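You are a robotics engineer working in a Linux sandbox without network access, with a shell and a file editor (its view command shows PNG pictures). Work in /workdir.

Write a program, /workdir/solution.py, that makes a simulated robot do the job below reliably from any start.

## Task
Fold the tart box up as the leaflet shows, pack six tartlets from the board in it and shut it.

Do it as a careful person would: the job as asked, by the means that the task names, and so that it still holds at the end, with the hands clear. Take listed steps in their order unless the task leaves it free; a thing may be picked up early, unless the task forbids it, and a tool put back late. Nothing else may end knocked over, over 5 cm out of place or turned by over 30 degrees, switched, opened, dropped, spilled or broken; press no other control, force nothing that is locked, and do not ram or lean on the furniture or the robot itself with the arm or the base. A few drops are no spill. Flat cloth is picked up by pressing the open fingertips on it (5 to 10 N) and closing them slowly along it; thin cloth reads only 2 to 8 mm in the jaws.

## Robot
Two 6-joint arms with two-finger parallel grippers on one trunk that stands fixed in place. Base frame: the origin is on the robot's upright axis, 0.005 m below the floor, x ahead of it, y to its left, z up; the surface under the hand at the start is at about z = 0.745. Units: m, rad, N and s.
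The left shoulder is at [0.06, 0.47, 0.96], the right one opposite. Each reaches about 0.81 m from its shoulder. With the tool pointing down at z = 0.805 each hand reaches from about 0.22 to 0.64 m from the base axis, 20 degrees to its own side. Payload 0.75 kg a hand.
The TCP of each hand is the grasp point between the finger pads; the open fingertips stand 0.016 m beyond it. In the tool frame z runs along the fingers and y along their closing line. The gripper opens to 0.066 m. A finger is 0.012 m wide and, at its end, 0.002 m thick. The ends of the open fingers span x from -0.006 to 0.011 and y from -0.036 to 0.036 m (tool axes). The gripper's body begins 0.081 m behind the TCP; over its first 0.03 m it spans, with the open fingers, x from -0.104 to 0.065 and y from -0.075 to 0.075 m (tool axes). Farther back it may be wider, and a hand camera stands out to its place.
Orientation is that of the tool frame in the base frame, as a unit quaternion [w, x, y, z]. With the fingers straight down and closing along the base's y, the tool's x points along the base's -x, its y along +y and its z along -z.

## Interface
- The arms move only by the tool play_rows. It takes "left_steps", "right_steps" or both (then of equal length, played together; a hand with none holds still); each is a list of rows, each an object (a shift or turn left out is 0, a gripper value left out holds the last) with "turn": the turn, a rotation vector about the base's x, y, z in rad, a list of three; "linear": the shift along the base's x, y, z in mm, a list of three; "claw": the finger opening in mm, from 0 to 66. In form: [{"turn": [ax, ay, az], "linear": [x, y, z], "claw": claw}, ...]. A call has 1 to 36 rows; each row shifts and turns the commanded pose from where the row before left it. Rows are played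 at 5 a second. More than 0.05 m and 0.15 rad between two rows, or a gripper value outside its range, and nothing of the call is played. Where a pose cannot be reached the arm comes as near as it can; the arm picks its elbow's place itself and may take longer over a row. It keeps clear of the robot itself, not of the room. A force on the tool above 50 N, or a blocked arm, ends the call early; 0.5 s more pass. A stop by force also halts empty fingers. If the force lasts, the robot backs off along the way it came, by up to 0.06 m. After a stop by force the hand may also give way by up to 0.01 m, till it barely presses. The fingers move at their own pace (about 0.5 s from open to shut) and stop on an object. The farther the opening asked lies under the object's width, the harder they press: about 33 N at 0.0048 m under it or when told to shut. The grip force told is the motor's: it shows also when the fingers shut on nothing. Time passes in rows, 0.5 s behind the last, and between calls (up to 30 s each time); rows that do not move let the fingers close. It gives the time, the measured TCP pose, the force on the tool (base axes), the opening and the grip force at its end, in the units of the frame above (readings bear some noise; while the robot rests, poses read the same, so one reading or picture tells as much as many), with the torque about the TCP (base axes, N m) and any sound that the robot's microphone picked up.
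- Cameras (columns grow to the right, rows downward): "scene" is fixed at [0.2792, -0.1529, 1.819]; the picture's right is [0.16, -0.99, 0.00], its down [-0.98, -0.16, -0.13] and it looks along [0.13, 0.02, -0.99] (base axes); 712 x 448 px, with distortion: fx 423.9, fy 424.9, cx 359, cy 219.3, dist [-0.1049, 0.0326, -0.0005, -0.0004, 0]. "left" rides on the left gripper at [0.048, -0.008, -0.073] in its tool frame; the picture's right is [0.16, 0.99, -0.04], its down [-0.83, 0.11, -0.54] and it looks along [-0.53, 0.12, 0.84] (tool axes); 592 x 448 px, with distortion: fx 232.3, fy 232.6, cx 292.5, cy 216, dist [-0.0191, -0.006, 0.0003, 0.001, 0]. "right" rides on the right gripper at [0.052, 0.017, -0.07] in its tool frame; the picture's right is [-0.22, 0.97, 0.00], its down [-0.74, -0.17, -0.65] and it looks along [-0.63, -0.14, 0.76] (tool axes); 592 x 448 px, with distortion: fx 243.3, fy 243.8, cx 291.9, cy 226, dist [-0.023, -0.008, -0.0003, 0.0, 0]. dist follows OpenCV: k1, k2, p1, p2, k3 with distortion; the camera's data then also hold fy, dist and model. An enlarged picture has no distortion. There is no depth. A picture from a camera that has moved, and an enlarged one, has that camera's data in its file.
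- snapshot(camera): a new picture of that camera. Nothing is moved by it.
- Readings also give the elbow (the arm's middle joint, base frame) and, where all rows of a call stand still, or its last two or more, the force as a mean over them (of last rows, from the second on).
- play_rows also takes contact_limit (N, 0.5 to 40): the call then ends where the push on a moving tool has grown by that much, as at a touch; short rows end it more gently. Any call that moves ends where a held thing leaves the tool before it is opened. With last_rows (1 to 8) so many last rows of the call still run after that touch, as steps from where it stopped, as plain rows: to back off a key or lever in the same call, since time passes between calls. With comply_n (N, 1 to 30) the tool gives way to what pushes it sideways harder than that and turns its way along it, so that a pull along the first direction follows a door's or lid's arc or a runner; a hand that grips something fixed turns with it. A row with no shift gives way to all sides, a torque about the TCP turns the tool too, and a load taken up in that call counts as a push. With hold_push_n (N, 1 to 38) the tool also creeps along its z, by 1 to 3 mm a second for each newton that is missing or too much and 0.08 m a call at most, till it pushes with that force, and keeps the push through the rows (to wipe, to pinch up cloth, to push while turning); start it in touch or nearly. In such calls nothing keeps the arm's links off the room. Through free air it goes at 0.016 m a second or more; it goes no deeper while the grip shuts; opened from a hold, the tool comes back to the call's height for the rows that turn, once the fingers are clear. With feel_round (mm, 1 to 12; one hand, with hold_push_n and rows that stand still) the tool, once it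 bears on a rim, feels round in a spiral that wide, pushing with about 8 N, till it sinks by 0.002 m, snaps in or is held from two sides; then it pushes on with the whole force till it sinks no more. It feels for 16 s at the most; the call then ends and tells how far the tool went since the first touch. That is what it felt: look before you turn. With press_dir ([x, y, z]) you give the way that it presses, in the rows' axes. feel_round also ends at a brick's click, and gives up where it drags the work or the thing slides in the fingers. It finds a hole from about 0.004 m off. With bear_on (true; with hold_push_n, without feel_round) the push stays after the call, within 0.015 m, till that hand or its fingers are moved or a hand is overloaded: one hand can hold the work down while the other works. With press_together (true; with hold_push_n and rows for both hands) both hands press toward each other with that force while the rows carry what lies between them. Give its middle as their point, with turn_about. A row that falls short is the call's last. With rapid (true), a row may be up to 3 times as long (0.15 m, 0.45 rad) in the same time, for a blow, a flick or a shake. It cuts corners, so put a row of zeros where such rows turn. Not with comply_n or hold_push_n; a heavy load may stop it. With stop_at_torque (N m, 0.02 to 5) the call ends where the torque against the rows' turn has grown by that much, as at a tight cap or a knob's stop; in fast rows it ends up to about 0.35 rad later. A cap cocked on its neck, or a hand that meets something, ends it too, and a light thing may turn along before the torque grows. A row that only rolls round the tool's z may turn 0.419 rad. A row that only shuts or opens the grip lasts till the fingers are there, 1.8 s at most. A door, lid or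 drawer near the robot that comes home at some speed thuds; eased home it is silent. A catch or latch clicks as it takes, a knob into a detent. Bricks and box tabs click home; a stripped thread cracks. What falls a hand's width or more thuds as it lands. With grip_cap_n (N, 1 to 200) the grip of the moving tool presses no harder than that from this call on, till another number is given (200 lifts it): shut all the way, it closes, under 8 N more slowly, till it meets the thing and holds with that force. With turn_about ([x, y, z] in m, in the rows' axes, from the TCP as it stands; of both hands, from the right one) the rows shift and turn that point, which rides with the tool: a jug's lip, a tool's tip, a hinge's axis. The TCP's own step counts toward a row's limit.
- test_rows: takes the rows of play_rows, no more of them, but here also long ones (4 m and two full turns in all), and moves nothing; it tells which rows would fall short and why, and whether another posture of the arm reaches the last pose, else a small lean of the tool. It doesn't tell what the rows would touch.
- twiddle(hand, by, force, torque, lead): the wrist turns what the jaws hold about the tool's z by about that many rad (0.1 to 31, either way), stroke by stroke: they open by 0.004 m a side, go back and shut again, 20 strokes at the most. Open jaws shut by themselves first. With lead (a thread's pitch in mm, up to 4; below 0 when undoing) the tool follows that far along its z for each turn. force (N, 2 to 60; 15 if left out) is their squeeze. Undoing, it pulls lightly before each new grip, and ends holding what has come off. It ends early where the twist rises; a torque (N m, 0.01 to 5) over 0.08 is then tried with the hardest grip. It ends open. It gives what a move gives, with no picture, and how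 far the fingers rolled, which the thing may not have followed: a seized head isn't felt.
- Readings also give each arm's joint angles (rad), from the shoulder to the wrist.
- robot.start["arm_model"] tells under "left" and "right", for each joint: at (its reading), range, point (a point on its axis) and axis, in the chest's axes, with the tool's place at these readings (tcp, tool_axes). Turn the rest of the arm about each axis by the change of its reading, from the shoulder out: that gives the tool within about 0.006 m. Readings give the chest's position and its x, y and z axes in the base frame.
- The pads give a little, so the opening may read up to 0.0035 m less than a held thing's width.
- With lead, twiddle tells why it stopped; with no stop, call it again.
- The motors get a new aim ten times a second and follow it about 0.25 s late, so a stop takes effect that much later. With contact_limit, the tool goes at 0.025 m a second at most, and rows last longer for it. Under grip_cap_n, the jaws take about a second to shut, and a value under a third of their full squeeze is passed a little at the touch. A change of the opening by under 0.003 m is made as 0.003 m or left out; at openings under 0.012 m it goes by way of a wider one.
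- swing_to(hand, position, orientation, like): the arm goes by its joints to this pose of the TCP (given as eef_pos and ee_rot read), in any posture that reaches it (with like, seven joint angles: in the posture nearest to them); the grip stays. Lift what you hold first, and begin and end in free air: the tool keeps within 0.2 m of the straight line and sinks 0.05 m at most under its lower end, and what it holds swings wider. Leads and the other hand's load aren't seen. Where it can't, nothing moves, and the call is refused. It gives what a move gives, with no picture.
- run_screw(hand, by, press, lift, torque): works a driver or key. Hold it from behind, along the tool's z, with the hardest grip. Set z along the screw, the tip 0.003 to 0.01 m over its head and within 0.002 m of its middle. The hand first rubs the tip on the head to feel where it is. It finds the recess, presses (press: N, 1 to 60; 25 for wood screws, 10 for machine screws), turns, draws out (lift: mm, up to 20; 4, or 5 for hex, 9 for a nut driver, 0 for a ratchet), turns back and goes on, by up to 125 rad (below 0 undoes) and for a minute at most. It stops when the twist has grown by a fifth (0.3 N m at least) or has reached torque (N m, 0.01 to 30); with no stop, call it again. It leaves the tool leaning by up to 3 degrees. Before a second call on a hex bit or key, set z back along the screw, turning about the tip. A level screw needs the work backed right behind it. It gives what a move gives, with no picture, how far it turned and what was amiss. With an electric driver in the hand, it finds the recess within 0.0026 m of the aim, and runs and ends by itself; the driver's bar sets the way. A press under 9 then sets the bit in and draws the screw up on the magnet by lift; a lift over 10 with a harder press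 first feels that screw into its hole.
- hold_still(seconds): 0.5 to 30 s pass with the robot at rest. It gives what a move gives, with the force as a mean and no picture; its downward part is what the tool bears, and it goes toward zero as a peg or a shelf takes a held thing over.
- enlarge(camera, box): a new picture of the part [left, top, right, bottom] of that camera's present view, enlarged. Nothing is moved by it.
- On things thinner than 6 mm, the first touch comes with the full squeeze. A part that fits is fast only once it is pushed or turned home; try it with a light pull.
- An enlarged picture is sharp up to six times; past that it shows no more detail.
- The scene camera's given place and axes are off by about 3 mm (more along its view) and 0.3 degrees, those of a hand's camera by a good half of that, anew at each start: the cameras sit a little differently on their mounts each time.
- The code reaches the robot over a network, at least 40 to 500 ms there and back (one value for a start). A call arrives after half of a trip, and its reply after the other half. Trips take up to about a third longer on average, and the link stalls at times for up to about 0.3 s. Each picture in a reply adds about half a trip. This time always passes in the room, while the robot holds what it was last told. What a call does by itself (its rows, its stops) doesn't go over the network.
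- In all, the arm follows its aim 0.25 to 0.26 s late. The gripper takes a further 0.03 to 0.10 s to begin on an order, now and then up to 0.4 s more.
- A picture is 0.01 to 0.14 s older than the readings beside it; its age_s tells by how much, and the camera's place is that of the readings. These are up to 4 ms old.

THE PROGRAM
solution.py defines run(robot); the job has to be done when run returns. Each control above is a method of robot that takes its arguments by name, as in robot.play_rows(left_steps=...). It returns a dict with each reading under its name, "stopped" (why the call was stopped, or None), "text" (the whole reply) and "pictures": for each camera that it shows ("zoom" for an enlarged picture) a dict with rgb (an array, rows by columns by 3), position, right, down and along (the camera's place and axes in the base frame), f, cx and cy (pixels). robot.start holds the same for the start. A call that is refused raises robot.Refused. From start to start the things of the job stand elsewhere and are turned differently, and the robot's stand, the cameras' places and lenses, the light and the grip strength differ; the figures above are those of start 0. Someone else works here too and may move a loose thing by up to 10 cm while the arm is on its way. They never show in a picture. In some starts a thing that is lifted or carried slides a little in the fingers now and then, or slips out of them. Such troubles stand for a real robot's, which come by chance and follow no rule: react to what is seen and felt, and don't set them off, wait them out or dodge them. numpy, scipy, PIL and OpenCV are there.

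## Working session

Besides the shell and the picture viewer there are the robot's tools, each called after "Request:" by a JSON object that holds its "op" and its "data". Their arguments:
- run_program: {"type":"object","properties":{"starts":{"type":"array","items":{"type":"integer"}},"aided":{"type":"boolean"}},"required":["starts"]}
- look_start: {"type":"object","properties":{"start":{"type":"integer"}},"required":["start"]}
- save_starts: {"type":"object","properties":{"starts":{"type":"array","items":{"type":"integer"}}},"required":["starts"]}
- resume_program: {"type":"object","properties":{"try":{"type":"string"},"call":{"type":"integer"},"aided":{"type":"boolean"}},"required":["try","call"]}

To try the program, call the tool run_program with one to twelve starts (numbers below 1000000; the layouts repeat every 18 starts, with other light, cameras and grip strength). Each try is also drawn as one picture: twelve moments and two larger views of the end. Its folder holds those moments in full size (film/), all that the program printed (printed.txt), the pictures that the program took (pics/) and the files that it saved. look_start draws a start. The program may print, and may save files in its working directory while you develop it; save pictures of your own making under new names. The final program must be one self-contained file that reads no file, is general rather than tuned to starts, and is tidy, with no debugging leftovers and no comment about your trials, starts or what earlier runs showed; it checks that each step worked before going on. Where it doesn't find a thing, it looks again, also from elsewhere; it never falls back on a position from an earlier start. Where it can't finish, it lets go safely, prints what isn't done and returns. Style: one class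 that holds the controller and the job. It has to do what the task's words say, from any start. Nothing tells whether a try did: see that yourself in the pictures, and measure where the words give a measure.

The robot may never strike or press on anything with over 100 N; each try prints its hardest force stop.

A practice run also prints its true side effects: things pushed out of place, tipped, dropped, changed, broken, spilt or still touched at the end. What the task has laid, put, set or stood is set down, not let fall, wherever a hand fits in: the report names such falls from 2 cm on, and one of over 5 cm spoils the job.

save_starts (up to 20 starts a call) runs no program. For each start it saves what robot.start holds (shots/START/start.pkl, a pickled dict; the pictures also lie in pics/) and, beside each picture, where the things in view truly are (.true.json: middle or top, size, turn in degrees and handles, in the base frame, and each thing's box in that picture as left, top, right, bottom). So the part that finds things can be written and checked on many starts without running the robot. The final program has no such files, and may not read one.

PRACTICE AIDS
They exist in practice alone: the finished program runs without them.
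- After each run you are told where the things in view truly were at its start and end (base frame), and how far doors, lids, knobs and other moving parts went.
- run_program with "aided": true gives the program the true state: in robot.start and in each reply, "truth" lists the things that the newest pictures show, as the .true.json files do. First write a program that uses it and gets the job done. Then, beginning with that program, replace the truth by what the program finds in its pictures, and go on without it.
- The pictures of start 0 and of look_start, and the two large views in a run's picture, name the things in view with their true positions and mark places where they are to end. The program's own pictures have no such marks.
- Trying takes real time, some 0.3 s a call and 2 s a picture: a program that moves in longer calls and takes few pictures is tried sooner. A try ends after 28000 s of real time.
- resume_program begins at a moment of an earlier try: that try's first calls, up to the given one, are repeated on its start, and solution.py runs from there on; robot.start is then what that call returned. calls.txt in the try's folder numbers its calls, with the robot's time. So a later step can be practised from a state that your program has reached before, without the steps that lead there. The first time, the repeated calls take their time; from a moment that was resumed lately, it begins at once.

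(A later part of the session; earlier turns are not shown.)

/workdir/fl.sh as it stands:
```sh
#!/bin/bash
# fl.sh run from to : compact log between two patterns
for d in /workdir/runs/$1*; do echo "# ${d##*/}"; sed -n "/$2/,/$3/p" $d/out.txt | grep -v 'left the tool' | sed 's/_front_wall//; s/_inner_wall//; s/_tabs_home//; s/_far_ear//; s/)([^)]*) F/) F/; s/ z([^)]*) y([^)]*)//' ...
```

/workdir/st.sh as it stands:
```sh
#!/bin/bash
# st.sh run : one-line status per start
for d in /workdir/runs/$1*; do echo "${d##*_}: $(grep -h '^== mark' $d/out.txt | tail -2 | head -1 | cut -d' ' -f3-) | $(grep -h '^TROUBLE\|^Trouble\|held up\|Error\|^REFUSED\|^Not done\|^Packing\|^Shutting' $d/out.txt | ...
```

Request:
{"op": "run_program", "data": {"starts": [102,119,142,36,146,152,156,158,177,52,53,58], "aided": true}}

```text
start 102: the program ran to its end; ended at 1198 s after 502 calls; force stops 1, the hardest at 50 N; side effects: none; picture: runs/111_start102/film.png
truly, at the start (base frame, m): tart box middle [0.401, 0.203, 0.748], turned 17.0 degrees; tartlet middle [0.444, -0.282, 0.769], turned -179.0 degrees; tart box inside top [0.4, 0.205, 0.75], turned 17.0 degrees; tartlet middle [0.501, -0.198, 0.769], turned -59.0 degrees; tartlet middle [0.411, -0.204, 0.769], turned -67.0 degrees; tartlet middle [0.58, -0.148, 0.769], turned 57.0 degrees; tartlet middle [0.498, -0.091, 0.769], turned -15.0 degrees; tartlet middle [0.424, -0.143, 0.769], turned 8.0 degrees; tart box left front ear middle [0.319, 0.06, 0.748], turned to -0.0 degrees (shut 90.0, open 0.0); tart box front wall middle [0.433, 0.098, 0.748], turned to -0.0 degrees (shut 90.0, open 0.0); tart box wall top middle [0.441, 0.072, 0.748], turned to -0.0 degrees (shut 90.0, open 0.0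); tart box inner wall middle [0.449, 0.047, 0.748], turned to 0.0 degrees (shut 90.0, open 0.0); tart box left side middle [0.286, 0.168, 0.748], turned to 0.0 degrees (shut 90.0, open 0.0); tart box right front ear middle [0.549, 0.131, 0.748], turned to -0.0 degrees (shut 90.0, open 0.0); board middle [0.479, -0.18, 0.753], turned -45.0 degrees; tart box left back ear middle [0.254, 0.272, 0.748], turned to 0.0 degrees (shut 90.0, open 0.0)
truly, at the end (base frame, m): tart box middle [0.375, 0.018, 0.748], turned 8.0 degrees; tart box left lid wing middle [0.284, 0.01, 0.775], turned to 93.5 degrees (shut 90.0, open 0.0); tart box left side middle [0.279, 0.005, 0.772], turned to 89.3 degrees (shut 90.0, open 0.0); tart box back wall middle [0.363, 0.105, 0.772], turned to 87.5 degrees (shut 90.0, open 0.0); tart box lid middle [0.374, 0.025, 0.794], turned to 93.5 degrees (shut 90.0, open 0.0); tart box right back ear middle [0.433, 0.11, 0.772], turned to 89.7 degrees (shut 90.0, open 0.0)
truly, parts that move: tart box left front ear turns from 90 (shut) to 0 (open) degrees: -0 at the start, -1.4 to 152.6 on the way, 89.6 at the end; tart box front wall turns from 90 (shut) to 0 (open) degrees: -0 at the start, -1.3 to 90.5 on the way, 89.5 at the end; tart box wall top turns from 90 (shut) to 0 (open) degrees: -0 at the start, -0.1 to 97.6 on the way, 81 at the end; tart box inner wall turns from 90 (shut) to 0 (open) degrees: 0 at the start, 0 to 109.4 on the way, 98.1 at the end; tart box left side turns from 90 (shut) to 0 (open) degrees: 0 at the start, 0 to 117.3 on the way, 89.3 at the end; tart box right front ear turns from 90 (shut) to 0 (open) degrees: -0 at the start, -2.6 to 153.6 on the way, 89.6 at the end; tart box left back ear turns from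 90 (shut) to 0 (open) degrees: 0 at the start, -1.7 to 90 on the way, 89.4 at the end; tart box left lid wing turns from 90 (shut) to 0 (open) degrees: 0 at the start, 0 to 172 on the way, 93.5 at the end

start 119: the program ran to its end; ended at 1492 s after 599 calls; force stops 0; side effects: tart board was pushed out of place; picture: runs/111_start119/film.png
truly, at the start (base frame, m): tart box middle [0.281, 0.369, 0.748], turned 6.0 degrees; tartlet middle [0.422, 0.06, 0.77], turned 175.0 degrees; tart box inside top [0.281, 0.371, 0.75], turned 6.0 degrees; tartlet middle [0.357, 0.06, 0.77], turned -124.0 degrees; tartlet middle [0.434, -0.024, 0.77], turned -164.0 degrees; tartlet middle [0.526, -0.032, 0.77], turned 154.0 degrees; tartlet middle [0.492, 0.055, 0.77], turned -32.0 degrees; tartlet middle [0.365, -0.023, 0.77], turned -73.0 degrees; box leaflet middle [0.6, 0.385, 0.88], turned -87.0 degrees; tart box right side middle [0.4, 0.381, 0.748], turned to 0.0 degrees (shut 90.0, open 0.0); tart box right back ear middle [0.389, 0.491, 0.748], turned to 0.0 degrees (shut 90.0, open 0.0); board middle [0.432, 0.008, 0.753], turned -88.0 degrees; tart box right front ear middle [0.411, 0.27, 0.748], turned to -0.0 degrees (shut 90.0, open 0.0); tart box back wall middle [0.27, 0.479, 0.748], turned to -0.0 degrees (shut 90.0, open 0.0); tart box front wall middle [0.292, 0.26, 0.748], turned to -0.0 degrees (shut 90.0, open 0.0); tart box right lid wing middle [0.368, 0.598, 0.748], turned to 0.0 degrees (shut 90.0, open 0.0)
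truly, at the end (base frame, m): tart box middle [0.424, 0.126, 0.748], turned -3.0 degrees; tartlet middle [0.422, 0.097, 0.761], turned 172.0 degrees; tart box inside top [0.424, 0.127, 0.75], turned -3.0 degrees; tartlet middle [0.426, 0.163, 0.761], turned -127.0 degrees; tartlet middle [0.479, 0.094, 0.761], turned -78.0 degrees; tartlet middle [0.486, 0.158, 0.761], turned -37.0 degrees; tartlet middle [0.369, 0.098, 0.761], turned -124.0 degrees; tartlet middle [0.363, 0.15, 0.761], turned 39.0 degrees
truly, parts that move: tart box right side turns from 90 (shut) to 0 (open) degrees: 0 at the start, 0 to 112.6 on the way, 91.5 at the end; tart box right back ear turns from 90 (shut) to 0 (open) degrees: 0 at the start, -1.1 to 110 on the way, 93.5 at the end; tart box right front ear turns from 90 (shut) to 0 (open) degrees: -0 at the start, -1.1 to 142.3 on the way, 89.6 at the end; tart box back wall turns from 90 (shut) to 0 (open) degrees: -0 at the start, -1.6 to 90.6 on the way, 81.6 at the end; tart box front wall turns from 90 (shut) to 0 (open) degrees: -0 at the start, -2.9 to 91.2 on the way, 89.4 at the end; tart box right lid wing turns from 90 (shut) to 0 (open) degrees: 0 at the start, -0.3 to 171.5 on the way, 90.6 at the end; tart box lid flap turns from 90 (shut) to 0 (open) degrees: 0 at the start, -37.1 to 106.9 on the way, -31.5 at the end; tart box lid turns from 90 (shut) to 0 (open) degrees: 0 at the start, -1.2 to 87.7 on the way, 62.5 at the end

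start 142: the program ran to its end; ended at 1286 s after 472 calls; force stops 0; side effects: none; picture: runs/111_start142/film.png
truly, at the start (base frame, m): tart box middle [0.372, 0.431, 0.75], turned -5.0 degrees; tartlet middle [0.435, -0.114, 0.771], turned -11.0 degrees; tart box inside top [0.372, 0.433, 0.752], turned -5.0 degrees; tartlet middle [0.513, -0.052, 0.771], turned 74.0 degrees; tartlet middle [0.328, -0.144, 0.771], turned -139.0 degrees; tartlet middle [0.299, -0.076, 0.771], turned 89.0 degrees; tartlet middle [0.463, 0.014, 0.771], turned -50.0 degrees; tartlet middle [0.399, -0.009, 0.771], turned -6.0 degrees; tart box inner wall middle [0.358, 0.268, 0.75], turned to 0.0 degrees (shut 90.0, open 0.0); tart box wall top middle [0.36, 0.294, 0.75], turned to -0.0 degrees (shut 90.0, open 0.0); tart box front wall middle [0.362, 0.321, 0.75], turned to -0.0 degrees (shut 90.0, open 0.0); board middle [0.41, -0.069, 0.755], turned -65.0 degrees; tart box left front ear middle [0.243, 0.329, 0.75], turned to -0.0 degrees (shut 90.0, open 0.0); tart box right front ear middle [0.482, 0.309, 0.75], turned to -0.0 degrees (shut 90.0, open 0.0); tart box left side middle [0.252, 0.441, 0.75], turned to 0.0 degrees (shut 90.0, open 0.0); tart box right side middle [0.491, 0.421, 0.75], turned to 0.0 degrees (shut 90.0, open 0.0)
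truly, at the end (base frame, m): tart box middle [0.359, 0.127, 0.75], turned 8.0 degrees; tartlet middle [0.359, 0.096, 0.762], turned -4.0 degrees; tart box inside top [0.358, 0.129, 0.752], turned 8.0 degrees; tartlet middle [0.416, 0.104, 0.762], turned 9.0 degrees; tartlet middle [0.408, 0.166, 0.762], turned 132.0 degrees; tartlet middle [0.309, 0.09, 0.762], turned 73.0 degrees; tartlet middle [0.299, 0.152, 0.762], turned 49.0 degrees; tart box left back ear middle [0.278, 0.2, 0.774], turned to 89.7 degrees (shut 90.0, open 0.0); tart box left lid wing middle [0.268, 0.12, 0.776], turned to 95.2 degrees (shut 90.0, open 0.0); tart box left side middle [0.263, 0.114, 0.774], turned to 89.5 degrees (shut 90.0, open 0.0); tart box back wall middle [0.347, 0.214, 0.774], turned to 87.5 degrees (shut 90.0, open 0.0); tart box lid middle [0.358, 0.134, 0.795], turned to 94.4 degrees (shut 90.0, open 0.0); tart box wall top middle [0.37, 0.044, 0.797], turned to 93.1 degrees (shut 90.0, open 0.0); tart box lid flap middle [0.369, 0.053, 0.773], turned to 85.3 degrees (shut 90.0, open 0.0); tart box inner wall middle [0.369, 0.048, 0.774], turned to 86.0 degrees (shut 90.0, open 0.0); tart box right back ear middle [0.417, 0.219, 0.774], turned to 89.4 degrees (shut 90.0, open 0.0)
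truly, parts that move: tart box inner wall turns from 90 (shut) to 0 (open) degrees: 0 at the start, 0 to 109.2 on the way, 86 at the end; tart box wall top turns from 90 (shut) to 0 (open) degrees: -0 at the start, -0 to 97.7 on the way, 93.1 at the end; tart box front wall turns from 90 (shut) to 0 (open) degrees: -0 at the start, -1.4 to 90.5 on the way, 89.4 at the end; tart box left front ear turns from 90 (shut) to 0 (open) degrees: -0 at the start, -1.1 to 129.6 on the way, 89.6 at the end; tart box right front ear turns from 90 (shut) to 0 (open) degrees: -0 at the start, -1.1 to 150.4 on the way, 89.6 at the end; tart box left side turns from 90 (shut) to 0 (open) degrees: 0 at the start, 0 to 112.9 on the way, 89.5 at the end; tart box right side turns from 90 (shut) to 0 (open) degrees: 0 at the start, 0 to 114.8 on the way, 90.2 at the end; tart box back wall turns from 90 (shut) to 0 (open) degrees: -0 at the start, -1.8 to 90.5 on the way, 87.5 at the end

start 36: the program ran to its end; ended at 2902 s after 1635 calls; force stops 0; side effects: tartlet was dropped, not set down; tartlet was let fall 6 cm into its place; picture: runs/111_start36/film.png
truly, at the start (base frame, m): tart box middle [0.489, 0.026, 0.746], turned 1.0 degrees; tartlet middle [0.425, -0.313, 0.768], turned 105.0 degrees; tart box inside top [0.489, 0.028, 0.748], turned 1.0 degrees; tartlet middle [0.349, -0.245, 0.768], turned 62.0 degrees; tartlet middle [0.51, -0.229, 0.768], turned 155.0 degrees; tartlet middle [0.356, -0.321, 0.768], turned 125.0 degrees; tartlet middle [0.518, -0.314, 0.768], turned 135.0 degrees; tartlet middle [0.426, -0.248, 0.768], turned 60.0 degrees; tart box left side middle [0.369, 0.024, 0.746], turned to 0.0 degrees (shut 90.0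, open 0.0); tart box left back ear middle [0.366, 0.133, 0.746], turned to 0.0 degrees (shut 90.0, open 0.0); tart box left front ear middle [0.372, -0.089, 0.746], turned to -0.0 degrees (shut 90.0, open 0.0); board middle [0.438, -0.294, 0.751], turned 87.0 degrees; tart box back wall middle [0.486, 0.137, 0.746], turned to -0.0 degrees (shut 90.0, open 0.0); tart box front wall middle [0.491, -0.084, 0.746], turned to -0.0 degrees (shut 90.0, open 0.0); tart box left lid wing middle [0.374, 0.242, 0.746], turned to 0.0 degrees (shut 90.0, open 0.0); tart box wall top middle [0.492, -0.111, 0.746], turned to -0.0 degrees (shut 90.0, open 0.0)
truly, at the end (base frame, m): tart box middle [0.386, -0.046, 0.746], turned 0.0 degrees; tartlet middle [0.383, -0.077, 0.759], turned 124.0 degrees; tart box inside top [0.386, -0.044, 0.748], turned 0.0 degrees; tartlet middle [0.389, -0.014, 0.759], turned 134.0 degrees; tartlet middle [0.444, -0.077, 0.759], turned 154.0 degrees; tartlet middle [0.442, -0.014, 0.759], turned 61.0 degrees; tartlet middle [0.271, -0.259, 0.756], turned 175.0 degrees; tartlet middle [0.331, -0.077, 0.759], turned 53.0 degrees; tart box left lid wing middle [0.295, 0.151, 0.821], turned to 93.9 degrees (shut 90.0, open 0.0); tart box lid flap middle [0.386, 0.234, 0.857], turned to 48.1 degrees (shut 90.0, open 0.0); tart box lid middle [0.386, 0.156, 0.803], turned to -1.0 degrees (shut 90.0, open 0.0); tart box left back ear middle [0.316, 0.037, 0.77], turned to 90.2 degrees (shut 90.0, open 0.0); board middle [0.438, -0.294, 0.751], turned 87.0 degrees; tart box left side middle [0.289, -0.046, 0.77], turned to 89.5 degrees (shut 90.0, open 0.0); tart box back wall middle [0.386, 0.062, 0.757], turned to 26.8 degrees (shut 90.0, open 0.0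); tart box right lid wing middle [0.476, 0.151, 0.821], turned to 94.2 degrees (shut 90.0, open 0.0)
truly, parts that move: tart box left side turns from 90 (shut) to 0 (open) degrees: 0 at the start, 0 to 118.2 on the way, 89.5 at the end; tart box left back ear turns from 90 (shut) to 0 (open) degrees: 0 at the start, -1.2 to 90.6 on the way, 90.2 at the end; tart box left front ear turns from 90 (shut) to 0 (open) degrees: -0 at the start, -1.1 to 151.6 on the way, 89.6 at the end; tart box back wall turns from 90 (shut) to 0 (open) degrees: -0 at the start, -1.9 to 27 on the way, 26.8 at the end; tart box front wall turns from 90 (shut) to 0 (open) degrees: -0 at the start, -0.7 to 90.3 on the way, 89.5 at the end; tart box left lid wing turns from 90 (shut) to 0 (open) degrees: 0 at the start, -0.1 to 172 on the way, 93.9 at the end; tart box wall top turns from 90 (shut) to 0 (open) degrees: -0 at the start, -0.1 to 97.5 on the way, 80.5 at the end; tart box lid turns from 90 (shut) to 0 (open) degrees: 0 at the start, -1 to 6 on the way, -1 at the end

start 146: the program ran to its end; ended at 1122 s after 443 calls; force stops 0; side effects: none; picture: runs/111_start146/film.png
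truly, at the start (base frame, m): tart box middle [0.428, 0.078, 0.745], turned -5.0 degrees; tartlet middle [0.351, -0.295, 0.766], turned 111.0 degrees; tart box inside top [0.428, 0.08, 0.747], turned -5.0 degrees; tartlet middle [0.441, -0.307, 0.766], turned 89.0 degrees; tartlet middle [0.535, -0.261, 0.766], turned 10.0 degrees; tartlet middle [0.457, -0.24, 0.766], turned 149.0 degrees; tartlet middle [0.39, -0.235, 0.766], turned -42.0 degrees; tartlet middle [0.519, -0.362, 0.766], turned 107.0 degrees; tart box left front ear middle [0.298, -0.022, 0.745], turned to -0.0 degrees (shut 90.0, open 0.0); tart box left side middle [0.308, 0.09, 0.745], turned to 0.0 degrees (shut 90.0, open 0.0); tart box front wall middle [0.417, -0.031, 0.745], turned to -0.0 degrees (shut 90.0, open 0.0); tart box wall top middle [0.415, -0.058, 0.745], turned to -0.0 degrees (shut 90.0, open 0.0); tart box inner wall middle [0.412, -0.084, 0.745], turned to 0.0 degrees (shut 90.0, open 0.0); tart box left back ear middle [0.318, 0.199, 0.745], turned to 0.0 degrees (shut 90.0, open 0.0); tart box right front ear middle [0.537, -0.045, 0.745], turned to -0.0 degrees (shut 90.0, open 0.0); board middle [0.453, -0.285, 0.75], turned -110.0 degrees
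truly, at the end (base frame, m): tart box middle [0.373, -0.048, 0.745], turned -1.0 degrees; tart box left back ear middle [0.304, 0.036, 0.769], turned to 89.8 degrees (shut 90.0, open 0.0); tart box left lid wing middle [0.282, -0.043, 0.774], turned to 93.4 degrees (shut 90.0, open 0.0); tart box left side middle [0.277, -0.047, 0.769], turned to 89.6 degrees (shut 90.0, open 0.0); tart box back wall middle [0.375, 0.04, 0.769], turned to 87.4 degrees (shut 90.0, open 0.0); board middle [0.453, -0.285, 0.75], turned -110.0 degrees; tart box lid middle [0.373, -0.041, 0.792], turned to 92.8 degrees (shut 90.0, open 0.0)
truly, parts that move: tart box left front ear turns from 90 (shut) to 0 (open) degrees: -0 at the start, -1.1 to 153.5 on the way, 89.6 at the end; tart box left side turns from 90 (shut) to 0 (open) degrees: 0 at the start, 0 to 110.1 on the way, 89.6 at the end; tart box front wall turns from 90 (shut) to 0 (open) degrees: -0 at the start, -0.6 to 90.9 on the way, 89.4 at the end; tart box wall top turns from 90 (shut) to 0 (open) degrees: -0 at the start, -0.2 to 97.5 on the way, 94.3 at the end; tart box inner wall turns from 90 (shut) to 0 (open) degrees: 0 at the start, 0 to 109.5 on the way, 84.9 at the end; tart box left back ear turns from 90 (shut) to 0 (open) degrees: 0 at the start, -1.1 to 90.7 on the way, 89.8 at the end; tart box right front ear turns from 90 (shut) to 0 (open) degrees: -0 at the start, -1 to 152.8 on the way, 89.6 at the end; tart box left lid wing turns from 90 (shut) to 0 (open) degrees: 0 at the start, 0 to 172 on the way, 93.4 at the end

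start 152: the program ran to its end; ended at 1264 s after 529 calls; force stops 0; side effects: none; picture: runs/111_start152/film.png
truly, at the start (base frame, m): tart box middle [0.432, 0.131, 0.743], turned -31.0 degrees; tartlet middle [0.398, -0.192, 0.764], turned -142.0 degrees; tart box inside top [0.433, 0.133, 0.745], turned -31.0 degrees; tartlet middle [0.302, -0.162, 0.764], turned -137.0 degrees; tartlet middle [0.36, -0.121, 0.764], turned 39.0 degrees; tartlet middle [0.413, -0.266, 0.764], turned 39.0 degrees; tartlet middle [0.333, -0.33, 0.764], turned -170.0 degrees; tartlet middle [0.29, -0.223, 0.764], turned -8.0 degrees; tart box inner wall middle [0.348, -0.009, 0.743], turned to 0.0 degrees (shut 90.0, open 0.0); tart box wall top middle [0.362, 0.014, 0.743], turned to -0.0 degrees (shut 90.0, open 0.0); tart box left front ear middle [0.271, 0.096, 0.743], turned to -0.0 degrees (shut 90.0, open 0.0); tart box front wall middle [0.376, 0.037, 0.743], turned to -0.0 degrees (shut 90.0, open 0.0); board middle [0.354, -0.221, 0.748], turned -161.0 degrees; tart box left side middle [0.329, 0.193, 0.743], turned to 0.0 degrees (shut 90.0, open 0.0); tart box right front ear middle [0.478, -0.027, 0.743], turned to -0.0 degrees (shut 90.0, open 0.0); tart box right side middle [0.535, 0.07, 0.743], turned to 0.0 degrees (shut 90.0, open 0.0)
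truly, at the end (base frame, m): tart box middle [0.383, 0.015, 0.743], turned 2.0 degrees; tartlet middle [0.385, 0.046, 0.755], turned -126.0 degrees; tartlet middle [0.44, -0.018, 0.755], turned 38.0 degrees; tartlet middle [0.439, 0.05, 0.755], turned 114.0 degrees; board middle [0.354, -0.221, 0.748], turned -161.0 degrees
truly, parts that move: tart box inner wall turns from 90 (shut) to 0 (open) degrees: 0 at the start, 0 to 108.5 on the way, 98.6 at the end; tart box wall top turns from 90 (shut) to 0 (open) degrees: -0 at the start, -0.1 to 97.4 on the way, 80.4 at the end; tart box left front ear turns from 90 (shut) to 0 (open) degrees: -0 at the start, -1.1 to 152.1 on the way, 89.6 at the end; tart box front wall turns from 90 (shut) to 0 (open) degrees: -0 at the start, -0 to 90.5 on the way, 89.5 at the end; tart box left side turns from 90 (shut) to 0 (open) degrees: 0 at the start, 0 to 120.2 on the way, 89.1 at the end; tart box right front ear turns from 90 (shut) to 0 (open) degrees: -0 at the start, -2.7 to 152.7 on the way, 89.6 at the end; tart box right side turns from 90 (shut) to 0 (open) degrees: 0 at the start, 0 to 117.4 on the way, 89.5 at the end; tart box left lid wing turns from 90 (shut) to 0 (open) degrees: 0 at the start, 0 to 172 on the way, 93.6 at the end

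start 156: the program ran to its end; ended at 839 s after 325 calls; force stops 0; side effects: none; picture: runs/111_start156/film.png
truly, at the start (base frame, m): tart box middle [0.401, 0.203, 0.748], turned 17.0 degrees; tartlet middle [0.444, -0.282, 0.769], turned -179.0 degrees; tart box inside top [0.4, 0.205, 0.75], turned 17.0 degrees; tartlet middle [0.501, -0.198, 0.769], turned -59.0 degrees; tartlet middle [0.411, -0.204, 0.769], turned -67.0 degrees; tartlet middle [0.58, -0.148, 0.769], turned 57.0 degrees; tartlet middle [0.498, -0.091, 0.769], turned -15.0 degrees; tartlet middle [0.424, -0.144, 0.769], turned 8.0 degrees; board middle [0.479, -0.18, 0.753], turned -45.0 degrees; tart box left front ear middle [0.319, 0.06, 0.748], turned to -0.0 degrees (shut 90.0, open 0.0); tart box left side middle [0.286, 0.168, 0.748], turned to 0.0 degrees (shut 90.0, open 0.0); tart box front wall middle [0.433, 0.098, 0.748], turned to -0.0 degrees (shut 90.0, open 0.0); tart box wall top middle [0.441, 0.072, 0.748], turned to -0.0 degrees (shut 90.0, open 0.0); tart box left back ear middle [0.254, 0.272, 0.748], turned to 0.0 degrees (shut 90.0, open 0.0); tart box inner wall middle [0.449, 0.047, 0.748], turned to 0.0 degrees (shut 90.0, open 0.0); tart box back wall middle [0.368, 0.308, 0.748], turned to -0.0 degrees (shut 90.0, open 0.0)
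truly, at the end (base frame, m): tart box middle [0.409, 0.24, 0.748], turned -9.0 degrees; tartlet middle [0.444, -0.282, 0.769], turned -179.0 degrees; tart box inside top [0.409, 0.242, 0.75], turned -9.0 degrees; tartlet middle [0.501, -0.198, 0.769], turned -59.0 degrees; tartlet middle [0.411, -0.204, 0.769], turned -67.0 degrees; tartlet middle [0.58, -0.148, 0.769], turned 57.0 degrees; tartlet middle [0.498, -0.091, 0.769], turned -15.0 degrees; tartlet middle [0.424, -0.144, 0.769], turned 8.0 degrees; tart box left side middle [0.302, 0.258, 0.769], turned to 61.1 degrees (shut 90.0, open 0.0); tart box left front ear middle [0.313, 0.166, 0.783], turned to 79.7 degrees (shut 90.0, open 0.0); tart box left back ear middle [0.317, 0.366, 0.767], turned to -7.3 degrees (shut 90.0, open 0.0); tart box inner wall middle [0.391, 0.131, 0.756], turned to 100.9 degrees (shut 90.0, open 0.0); tart box wall top middle [0.387, 0.109, 0.758], turned to 83.6 degrees (shut 90.0, open 0.0); tart box front wall middle [0.391, 0.132, 0.751], turned to 7.8 degrees (shut 90.0, open 0.0); tart box left lid wing middle [0.335, 0.473, 0.748], turned to 0.0 degrees (shut 90.0, open 0.0); tart box back wall middle [0.427, 0.349, 0.748], turned to -0.1 degrees (shut 90.0, open 0.0)
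truly, parts that move: tart box left front ear turns from 90 (shut) to 0 (open) degrees: -0 at the start, -7.3 to 152.9 on the way, 79.7 at the end; tart box left side turns from 90 (shut) to 0 (open) degrees: 0 at the start, 0 to 111.3 on the way, 61.1 at the end; tart box front wall turns from 90 (shut) to 0 (open) degrees: -0 at the start, -0.6 to 90.6 on the way, 7.8 at the end; tart box wall top turns from 90 (shut) to 0 (open) degrees: -0 at the start, -0.1 to 97.2 on the way, 83.6 at the end; tart box left back ear turns from 90 (shut) to 0 (open) degrees: 0 at the start, -7.5 to 0 on the way, -7.3 at the end; tart box inner wall turns from 90 (shut) to 0 (open) degrees: 0 at the start, 0 to 100.9 on the way, 100.9 at the end; tart box back wall turns from 90 (shut) to 0 (open) degrees: -0 at the start, -0.2 to 3 on the way, -0.1 at the end; tart box left lid wing turns from 90 (shut) to 0 (open) degrees: 0 at the start, 0 to 0 on the way, 0 at the end

start 158: the program ran to its end; ended at 1088 s after 439 calls; force stops 0; side effects: none; picture: runs/111_start158/film.png
truly, at the start (base frame, m): tart box middle [0.361, 0.138, 0.742], turned -7.0 degrees; tartlet middle [0.385, -0.16, 0.763], turned 100.0 degrees; tart box inside top [0.361, 0.14, 0.744], turned -7.0 degrees; tartlet middle [0.303, -0.124, 0.763], turned -60.0 degrees; tartlet middle [0.342, -0.322, 0.763], turned -108.0 degrees; tartlet middle [0.36, -0.236, 0.763], turned 51.0 degrees; tartlet middle [0.271, -0.272, 0.763], turned 116.0 degrees; tartlet middle [0.297, -0.195, 0.763], turned 99.0 degrees; tart box front wall middle [0.347, 0.028, 0.742], turned to -0.0 degrees (shut 90.0, open 0.0); tart box wall top middle [0.344, 0.002, 0.742], turned to -0.0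 degrees (shut 90.0, open 0.0); tart box inner wall middle [0.34, -0.024, 0.742], turned to 0.0 degrees (shut 90.0, open 0.0); tart box right front ear middle [0.466, 0.011, 0.742], turned to -0.0 degrees (shut 90.0, open 0.0); tart box left front ear middle [0.228, 0.042, 0.742], turned to -0.0 degrees (shut 90.0, open 0.0); tart box right side middle [0.48, 0.122, 0.742], turned to 0.0 degrees (shut 90.0, open 0.0); tart box left side middle [0.242, 0.153, 0.742], turned to 0.0 degrees (shut 90.0, open 0.0); board middle [0.323, -0.219, 0.747], turned 170.0 degrees
truly, at the end (base frame, m): tart box middle [0.369, 0.006, 0.742], turned -1.0 degrees; tartlet middle [0.371, -0.029, 0.754], turned -109.0 degrees; tartlet middle [0.374, 0.036, 0.754], turned 50.0 degrees; tartlet middle [0.426, -0.029, 0.754], turned 116.0 degrees; tartlet middle [0.425, 0.04, 0.754], turned 46.0 degrees; tart box left lid wing middle [0.279, 0.011, 0.771], turned to 93.7 degrees (shut 90.0, open 0.0); tart box left side middle [0.273, 0.007, 0.766], turned to 89.2 degrees (shut 90.0, open 0.0); tart box back wall middle [0.371, 0.093, 0.766], turned to 87.9 degrees (shut 90.0, open 0.0); tart box lid middle [0.369, 0.012, 0.789], turned to 92.2 degrees (shut 90.0, open 0.0); board middle [0.323, -0.219, 0.747], turned 170.0 degrees; tart box right back ear middle [0.441, 0.088, 0.766], turned to 89.4 degrees (shut 90.0, open 0.0)
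truly, parts that move: tart box front wall turns from 90 (shut) to 0 (open) degrees: -0 at the start, -1.1 to 90.3 on the way, 89.4 at the end; tart box wall top turns from 90 (shut) to 0 (open) degrees: -0 at the start, -0.1 to 96.8 on the way, 89.3 at the end; tart box inner wall turns from 90 (shut) to 0 (open) degrees: 0 at the start, 0 to 108.7 on the way, 89.8 at the end; tart box right front ear turns from 90 (shut) to 0 (open) degrees: -0 at the start, -1.1 to 152.4 on the way, 89.6 at the end; tart box left front ear turns from 90 (shut) to 0 (open) degrees: -0 at the start, -1 to 152.6 on the way, 89.6 at the end; tart box right side turns from 90 (shut) to 0 (open) degrees: 0 at the start, 0 to 116.7 on the way, 89.2 at the end; tart box left side turns from 90 (shut) to 0 (open) degrees: 0 at the start, 0 to 113.6 on the way, 89.2 at the end; tart box left back ear turns from 90 (shut) to 0 (open) degrees: 0 at the start, -1.1 to 90 on the way, 89.5 at the end

start 177: the program ran to its end; ended at 1211 s after 453 calls; force stops 0; side effects: none; picture: runs/111_start177/film.png
truly, at the start (base frame, m): tart box middle [0.407, 0.137, 0.733], turned -8.0 degrees; tartlet middle [0.531, -0.232, 0.755], turned -52.0 degrees; tart box inside top [0.408, 0.139, 0.735], turned -8.0 degrees; tartlet middle [0.598, -0.152, 0.755], turned 95.0 degrees; tartlet middle [0.498, -0.154, 0.755], turned -68.0 degrees; tartlet middle [0.621, -0.255, 0.755], turned 143.0 degrees; tartlet middle [0.533, -0.092, 0.755], turned 136.0 degrees; tartlet middle [0.664, -0.207, 0.755], turned -11.0 degrees; tart box left side middle [0.288, 0.154, 0.733], turned to 0.0 degrees (shut 90.0, open 0.0); tart box left front ear middle [0.273, 0.042, 0.733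], turned to -0.0 degrees (shut 90.0, open 0.0); tart box front wall middle [0.392, 0.028, 0.733], turned to -0.0 degrees (shut 90.0, open 0.0); tart box wall top middle [0.389, 0.002, 0.733], turned to -0.0 degrees (shut 90.0, open 0.0); tart box inner wall middle [0.385, -0.025, 0.733], turned to 0.0 degrees (shut 90.0, open 0.0); tart box left back ear middle [0.303, 0.262, 0.733], turned to 0.0 degrees (shut 90.0, open 0.0); tart box back wall middle [0.422, 0.247, 0.733], turned to -0.0 degrees (shut 90.0, open 0.0); board middle [0.584, -0.193, 0.738], turned -130.0 degrees
truly, at the end (base frame, m): tart box middle [0.37, -0.05, 0.733], turned 1.0 degrees; tart box left lid wing middle [0.28, -0.048, 0.763], turned to 94.5 degrees (shut 90.0, open 0.0); tart box left side middle [0.273, -0.052, 0.757], turned to 89.3 degrees (shut 90.0, open 0.0); tart box back wall middle [0.369, 0.038, 0.757], turned to 87.3 degrees (shut 90.0, open 0.0); tart box lid middle [0.37, -0.043, 0.781], turned to 92.0 degrees (shut 90.0, open 0.0)
truly, parts that move: tart box left side turns from 90 (shut) to 0 (open) degrees: 0 at the start, 0 to 135.4 on the way, 89.3 at the end; tart box left front ear turns from 90 (shut) to 0 (open) degrees: -0 at the start, -2.1 to 152.2 on the way, 89.6 at the end; tart box front wall turns from 90 (shut) to 0 (open) degrees: -0 at the start, -1.2 to 90.5 on the way, 89.4 at the end; tart box wall top turns from 90 (shut) to 0 (open) degrees: -0 at the start, -0.1 to 98 on the way, 87.6 at the end; tart box inner wall turns from 90 (shut) to 0 (open) degrees: 0 at the start, 0 to 109.4 on the way, 91.5 at the end; tart box left back ear turns from 90 (shut) to 0 (open) degrees: 0 at the start, -2.1 to 92 on the way, 89.4 at the end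; tart box back wall turns from 90 (shut) to 0 (open) degrees: -0 at the start, -1.7 to 90.5 on the way, 87.3 at the end; tart box left lid wing turns from 90 (shut) to 0 (open) degrees: 0 at the start, 0 to 172 on the way, 94.5 at the end

start 52: the program ran to its end; ended at 1232 s after 531 calls; force stops 0; side effects: none; picture: runs/111_start52/film.png
truly, at the start (base frame, m): tart box middle [0.372, 0.431, 0.75], turned -5.0 degrees; tartlet middle [0.435, -0.114, 0.771], turned -11.0 degrees; tart box inside top [0.372, 0.433, 0.752], turned -5.0 degrees; tartlet middle [0.513, -0.052, 0.771], turned 74.0 degrees; tartlet middle [0.328, -0.144, 0.771], turned -139.0 degrees; tartlet middle [0.299, -0.076, 0.771], turned 89.0 degrees; tartlet middle [0.463, 0.014, 0.771], turned -50.0 degrees; tartlet middle [0.399, -0.009, 0.771], turned -6.0 degrees; board middle [0.41, -0.069, 0.755], turned -65.0 degrees; tart box wall top middle [0.36, 0.294, 0.75], turned to -0.0 degrees (shut 90.0, open 0.0); tart box inner wall middle [0.358, 0.268, 0.75], turned to 0.0 degrees (shut 90.0, open 0.0); tart box front wall middle [0.363, 0.321, 0.75], turned to -0.0 degrees (shut 90.0, open 0.0); tart box right front ear middle [0.482, 0.309, 0.75], turned to -0.0 degrees (shut 90.0, open 0.0); tart box right side middle [0.491, 0.421, 0.75], turned to 0.0 degrees (shut 90.0, open 0.0); tart box left front ear middle [0.243, 0.329, 0.75], turned to -0.0 degrees (shut 90.0, open 0.0); tart box left side middle [0.252, 0.441, 0.75], turned to 0.0 degrees (shut 90.0, open 0.0)
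truly, at the end (base frame, m): tart box middle [0.35, 0.128, 0.75], turned 9.0 degrees; tartlet middle [0.353, 0.099, 0.762], turned -4.0 degrees; tart box inside top [0.349, 0.13, 0.752], turned 9.0 degrees; tartlet middle [0.402, 0.168, 0.762], turned 130.0 degrees; tartlet middle [0.303, 0.088, 0.762], turned 74.0 degrees; tartlet middle [0.292, 0.147, 0.762], turned 34.0 degrees
truly, parts that move: tart box wall top turns from 90 (shut) to 0 (open) degrees: -0 at the start, -0.1 to 97.4 on the way, 81.7 at the end; tart box inner wall turns from 90 (shut) to 0 (open) degrees: 0 at the start, -0.1 to 108.8 on the way, 97.4 at the end; tart box front wall turns from 90 (shut) to 0 (open) degrees: -0 at the start, -0.7 to 90.2 on the way, 89.4 at the end; tart box right front ear turns from 90 (shut) to 0 (open) degrees: -0 at the start, -1.1 to 151.4 on the way, 89.6 at the end; tart box right side turns from 90 (shut) to 0 (open) degrees: 0 at the start, 0 to 111.3 on the way, 89.3 at the end; tart box left front ear turns from 90 (shut) to 0 (open) degrees: -0 at the start, -1.1 to 137.4 on the way, 89.6 at the end; tart box left side turns from 90 (shut) to 0 (open) degrees: 0 at the start, 0 to 112.5 on the way, 88.8 at the end; tart box left lid wing turns from 90 (shut) to 0 (open) degrees: 0 at the start, 0 to 172 on the way, 94.3 at the end

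start 53: the program ran to its end; ended at 1300 s after 533 calls; force stops 0; side effects: tartlet broken; picture: runs/111_start53/film.png
truly, at the start (base frame, m): tart box middle [0.432, 0.256, 0.732], turned 14.0 degrees; tartlet middle [0.551, 0.006, 0.753], turned -65.0 degrees; tart box inside top [0.432, 0.258, 0.734], turned 14.0 degrees; tartlet middle [0.366, -0.059, 0.753], turned -174.0 degrees; tartlet middle [0.399, -0.138, 0.753], turned -171.0 degrees; tartlet middle [0.558, -0.094, 0.753], turned 148.0 degrees; tartlet middle [0.477, -0.106, 0.753], turned -106.0 degrees; tartlet middle [0.448, -0.043, 0.753], turned 5.0 degrees; board middle [0.474, -0.059, 0.737], turned -71.0 degrees; tart box left side middle [0.316, 0.227, 0.732], turned to 0.0 degrees (shut 90.0, open 0.0); tart box left front ear middle [0.343, 0.118, 0.732], turned to -0.0 degrees (shut 90.0, open 0.0); tart box front wall middle [0.459, 0.15, 0.732], turned to -0.0 degrees (shut 90.0, open 0.0); tart box left back ear middle [0.289, 0.333, 0.732], turned to 0.0 degrees (shut 90.0, open 0.0); tart box wall top middle [0.466, 0.123, 0.732], turned to -0.0 degrees (shut 90.0, open 0.0); tart box back wall middle [0.405, 0.363, 0.732], turned to -0.0 degrees (shut 90.0, open 0.0); tart box inner wall middle [0.472, 0.098, 0.732], turned to 0.0 degrees (shut 90.0, open 0.0)
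truly, at the end (base frame, m): tart box middle [0.362, 0.1, 0.732], turned 10.0 degrees; tart box inside top [0.362, 0.102, 0.734], turned 10.0 degrees; tartlet middle [0.356, 0.132, 0.741], turned 32.0 degrees; tartlet middle [0.42, 0.083, 0.744], turned -4.0 degrees; tartlet middle [0.408, 0.141, 0.744], turned -112.0 degrees; tartlet middle [0.313, 0.061, 0.744], turned -106.0 degrees; tartlet middle [0.299, 0.122, 0.744], turned -153.0 degrees
truly, parts that move: tart box left side turns from 90 (shut) to 0 (open) degrees: 0 at the start, 0 to 115.6 on the way, 89.2 at the end; tart box left front ear turns from 90 (shut) to 0 (open) degrees: -0 at the start, -1.1 to 135.8 on the way, 89.6 at the end; tart box front wall turns from 90 (shut) to 0 (open) degrees: -0 at the start, -0.6 to 90.5 on the way, 89.4 at the end; tart box left back ear turns from 90 (shut) to 0 (open) degrees: 0 at the start, -1.2 to 91.9 on the way, 91.4 at the end; tart box wall top turns from 90 (shut) to 0 (open) degrees: -0 at the start, -0.1 to 97.1 on the way, 87.2 at the end; tart box back wall turns from 90 (shut) to 0 (open) degrees: -0 at the start, -1.9 to 90.6 on the way, 89.4 at the end; tart box inner wall turns from 90 (shut) to 0 (open) degrees: 0 at the start, 0 to 108.8 on the way, 91.9 at the end; tart box lid flap turns from 90 (shut) to 0 (open) degrees: 0 at the start, 0 to 104.3 on the way, 85.7 at the end

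start 58: the program ran to its end; ended at 1464 s after 502 calls; force stops 0; side effects: none; picture: runs/111_start58/film.png
truly, at the start (base frame, m): tart box middle [0.302, 0.248, 0.744], turned 10.0 degrees; tartlet middle [0.395, -0.201, 0.765], turned 38.0 degrees; tart box inside top [0.301, 0.25, 0.745], turned 10.0 degrees; tartlet middle [0.413, -0.115, 0.765], turned 165.0 degrees; tartlet middle [0.329, -0.15, 0.765], turned 87.0 degrees; tartlet middle [0.358, 0.02, 0.765], turned -49.0 degrees; tartlet middle [0.442, -0.004, 0.765], turned 171.0 degrees; tartlet middle [0.354, -0.091, 0.765], turned 77.0 degrees; tart box right front ear middle [0.44, 0.159, 0.744], turned to -0.0 degrees (shut 90.0, open 0.0); tart box front wall middle [0.322, 0.14, 0.744], turned to -0.0 degrees (shut 90.0, open 0.0); tart box wall top middle [0.326, 0.113, 0.744], turned to -0.0 degrees (shut 90.0, open 0.0); tart box inner wall middle [0.331, 0.087, 0.744], turned to 0.0 degrees (shut 90.0, open 0.0); tart box right side middle [0.42, 0.27, 0.744], turned to 0.0 degrees (shut 90.0, open 0.0); tart box left front ear middle [0.204, 0.116, 0.744], turned to -0.0 degrees (shut 90.0, open 0.0); box leaflet middle [0.646, 0.205, 0.875], turned -83.0 degrees; tart box left side middle [0.184, 0.227, 0.744], turned to 0.0 degrees (shut 90.0, open 0.0)
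truly, at the end (base frame, m): tart box middle [0.383, 0.135, 0.744], turned 0.0 degrees; tart box inside top [0.383, 0.136, 0.745], turned 0.0 degrees; tartlet middle [0.383, 0.171, 0.756], turned -144.0 degrees; tartlet middle [0.439, 0.107, 0.756], turned 137.0 degrees; tartlet middle [0.438, 0.168, 0.756], turned -150.0 degrees; tartlet middle [0.326, 0.106, 0.756], turned 130.0 degrees; tartlet middle [0.328, 0.169, 0.756], turned 99.0 degrees
truly, parts that move: tart box right front ear turns from 90 (shut) to 0 (open) degrees: -0 at the start, -2.5 to 142.6 on the way, 89.6 at the end; tart box front wall turns from 90 (shut) to 0 (open) degrees: -0 at the start, -0.4 to 90.5 on the way, 89.4 at the end; tart box wall top turns from 90 (shut) to 0 (open) degrees: -0 at the start, -0.1 to 97.4 on the way, 81.6 at the end; tart box inner wall turns from 90 (shut) to 0 (open) degrees: 0 at the start, 0 to 109.2 on the way, 97.4 at the end; tart box right side turns from 90 (shut) to 0 (open) degrees: 0 at the start, 0 to 135.7 on the way, 89.5 at the end; tart box left front ear turns from 90 (shut) to 0 (open) degrees: -0 at the start, -1.1 to 151.8 on the way, 89.6 at the end; tart box left side turns from 90 (shut) to 0 (open) degrees: 0 at the start, 0 to 133.9 on the way, 88.7 at the end; tart box lid flap turns from 90 (shut) to 0 (open) degrees: 0 at the start, 0 to 110.4 on the way, 86.5 at the end
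```

```bash
cd /workdir; ./st.sh 111 100; ./fl.sh 111_start53 'mark back' 'mark packed' 170; ./fl.sh 111_start119 'mark packed' 'mark end' 130 | head -40
```

```text
start102: shut 502 t=1198 |  1 Trouble folding the right lid wing: stopped in row 15 (left hand): the force on the tool passed its ;
start119: packed 488 t=1243 |  1 Trouble folding the front wall: the right arm can't reach there; 1 Trouble shutting the lid: the lid's flap won't go in behind the front wall; 2 Trouble shutting the lid: the lid springs open; 1 Not done shut;
start142: shut 472 t=1286 | 
start146: shut 443 t=1122 | 
start152: shut 529 t=1264 | 
start156: ears 118 t=351 |  1 Trouble folding the front wall: the front wall's tabs won't click home; 1 Trouble folding the front wall: the inner wall won't turn down; 1 Trouble folding the front wall: the front wall's tabs won't click home; 1 Not done front;
start158: shut 439 t=1088 | 
start177: shut 453 t=1211 | 
start36: back 279 t=782 |  3 Trouble packing the tartlets: the tartlets are not all in the box; 1 Not done packed;
start52: shut 531 t=1232 | 
start53: shut 533 t=1300 | 
start58: shut 502 t=1463 | 
# 111_start53
== mark back 312 t=889
goal packing [356. 112.  10.] [16.8]
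318 look (-1 1 -0)  335/56 
319 look (0 0 0) bw~23 l~1 331/46 
transfer left 40 [362. -62.  12.] 10 -60 -9
offset [0.8, 0.0, 0.0, 1.0]
holds [27. 32.] 44.3 1.9
holds [27. 32.] 44.4 2.4
347 look (-0 -1 -0) bw~22 l~3 327/61 
transfer left 61 [448. -52.  12.] 10 -30 -27
offset [0.8, 2.0, -2.0, -6.0]
holds [17. 21.] 44.5 2.5
holds [19. 22.] 44.5 2.3
374 look (0 -0 0) bw~21 l~4 330/56 
transfer left 107 [547.   4.  12.] 10 -30 -36
offset [0.4, 2.0, -7.0, -6.0]
381 look (0 -0 0) bw~20 l~5 329/55 
transfer left 108 [521. -42.  12.] 10 -60 -36
offset [0.8, -1.0, 1.0, 1.0]
holds [21. 27.] 44.0 1.7
holds [17. 22.] 44.0 1.4
406 look (0 -7 0) bw~19 l~6 319/63 bw=27 rbe=89
transfer left 122 [ 395. -141.   12.] 10 -60 -36
offset [0.8, 1.0, 0.0, 0.0]
holds [20. 26.] 44.8 2.0
holds [16. 19.] 44.8 1.9
434 look (0 -0 -0) bw~19 l~6 314/56 lbe=91
transfer right 35 [ 474. -109.   12.] 10 0 -9
offset [0.8, -2.0, 0.0, -3.0]
holds [40. 46.] 44.8 2.5
holds [38. 46.] 44.8 2.0
457 look (-0 -0 -0) bw~18 l~7 316/58 
transfer right 33 [555. -97.  12.] 60 0 -18
offset [0.8, -2.0, -2.0, -2.0]
holds [33. 39.] 44.6 2.0
holds [31. 39.] 44.6 1.8
479 look (0 -0 -0) bw~18 l~7 316/52 
transfer left 41 [368. -42.  12.] 10 -60 -9
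offset [0.8, 0.0, 0.0, 1.0]
holds [27. 31.] 44.3 2.3
holds [26. 30.] 44.3 2.4
503 look (0 0 0) bw~18 l~8 314/54 
tarts [[55, -26], [-58, 31], [0, -29], [-1, 34], [-55, -31], [53, 33]] 6
== mark packed 505 t=1225
# 111_start119
== mark packed 488 t=1243
495 look (2 0 0)  232/72 
501 look (0 -2 -0) bw~92 l~59 lf~61 188/88 box=(0 2 0) bw=91 lf=56 l=60 iw=91
tuck 6 [-0.9  6.1 -0.3]
tuck 8 [-0.9  6.  -0.5]
tuck 10 [-0.9  5.8 -0.7]
tuck 12 [-2.3  4.  -4.1]
tuck 14 [ -2.6   3.1 -10.3]
Trouble shutting the lid: the lid's flap won't go in behind the front wall
519 look (-9 26 -5) bw~53 l~45 lf~59 350/67 box=0 rbe=89 bw=49 l=49 llw=93 lbe=89
524 look (-0 -0 -0)  252/67 
530 look (11 -25 0) bw~79 l~65 lf~59 193/103 bw=78 rlw=96 l=59 llw=96 wt=88 ls=92
tuck 6 [-7.9 26.4 -1.2]
tuck 8 [-8.  26.4 -1.3]
tuck 10 [-8.5 25.8 -2.2]
tuck 12 [-8.6 25.6 -2.5]
542 look (10 7 2) bw~91 l~80 lf~86 221/51 box=(-0 3 -0) rbe=93 bw=91 fw=90 rlw=102 lf=67 l=76 llw=94 lbe=93
545 press_lid: L(0.4 -23.0 60.5) F(-4 3 4) g0.0/24 box=(-1 6 -0) rs=92 bw=90 fw=89 rlw=92 lf=53 l=84 llw=92
546 press_lid: L(0.7 -24.0 57.7) F(-3 2 5) g0.0/24 lf=44 l=85
547 press_lid: L(1.0 -24.3 54.1) F(-5 5 10) g0.0/24 box=(-1 5 -0) bw=89 lf=27 l=87
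548 press_lid: L(1.4 -25.3 54.1) F(-2 4 11) g0.0/25 box=(0 5 -0) bw=90 lf=26
549 press_lid: L(1.6 -25.2 53.2) F(-1 5 12) g0.0/24 lf=22
550 press_lid: L(1.5 -25.5 52.4) F(-1 4 13) g0.0/24 lf=14 l=88
551 press_lid: L(1.9 -22.9 67.3) F(-0 -1 -4) g0.0/24 bw=89 lf=33 l=82
Trouble shutting the lid: the lid springs open
560 look (0 3 0) bw~54 l~52 lf~57 319/78 box=0 bw=52 lf=35 l=53 lbe=89
565 look (-1 -1 -0)  216/77 ls=89
572 look (0 0 0) bw~90 l~62 lf~57 56/201 box=(13 -40 2) bw=72 rlw=90 l=59 llw=90 ls=90
tuck 6 [ 12.  -15.9   1.6]
582 look (10 -14 -4) bw~87 l~74 lf~129 86/211 box=(-0 -17 -0) rbe=91 bw=61 lf=-6 l=58 llw=95 lbe=90
585 press_lid: L(22.8 -11.4 85.4) F(-5 13 26) g0.0/25 box=(22 -68 4) rbe=102 bw=76 l=60 llw=90
586 press_lid: L(22.9 -15.3 83.8) F(-7 11 28) g0.0/25 rbe=106 bw=79 lf=-13
587 press_lid: L(23.3 -19.2 81.9) F(-4 10 31) g0.0/24 rbe=110 bw=81 lf=-32 l=61
588 press_lid: L(23.4 -20.8 80.6) F(-3 9 31) g0.0/24 rbe=109 bw=82 lf=-35 l=62
589 press_lid: L(23.5 -21.1 80.1) F(-7 9 33) g0.0/24 rbe=105 lf=-36
590 press_lid: L(23.7 -21.6 79.9) F(-4 10 32) g0.0/24 rbe=102 rlw=91 lf=-37
591 press_lid: L(23.8 -21.8 79.6) F(-2 10 34) g0.0/24 rbe=99 l=63
592 press_lid: L(17.2 -17.5 78.4) F(8 1 1) g0.0/24 box=(21 -68 4) rbe=94 lf=-32 l=62
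Trouble shutting the lid: the lid springs open
```

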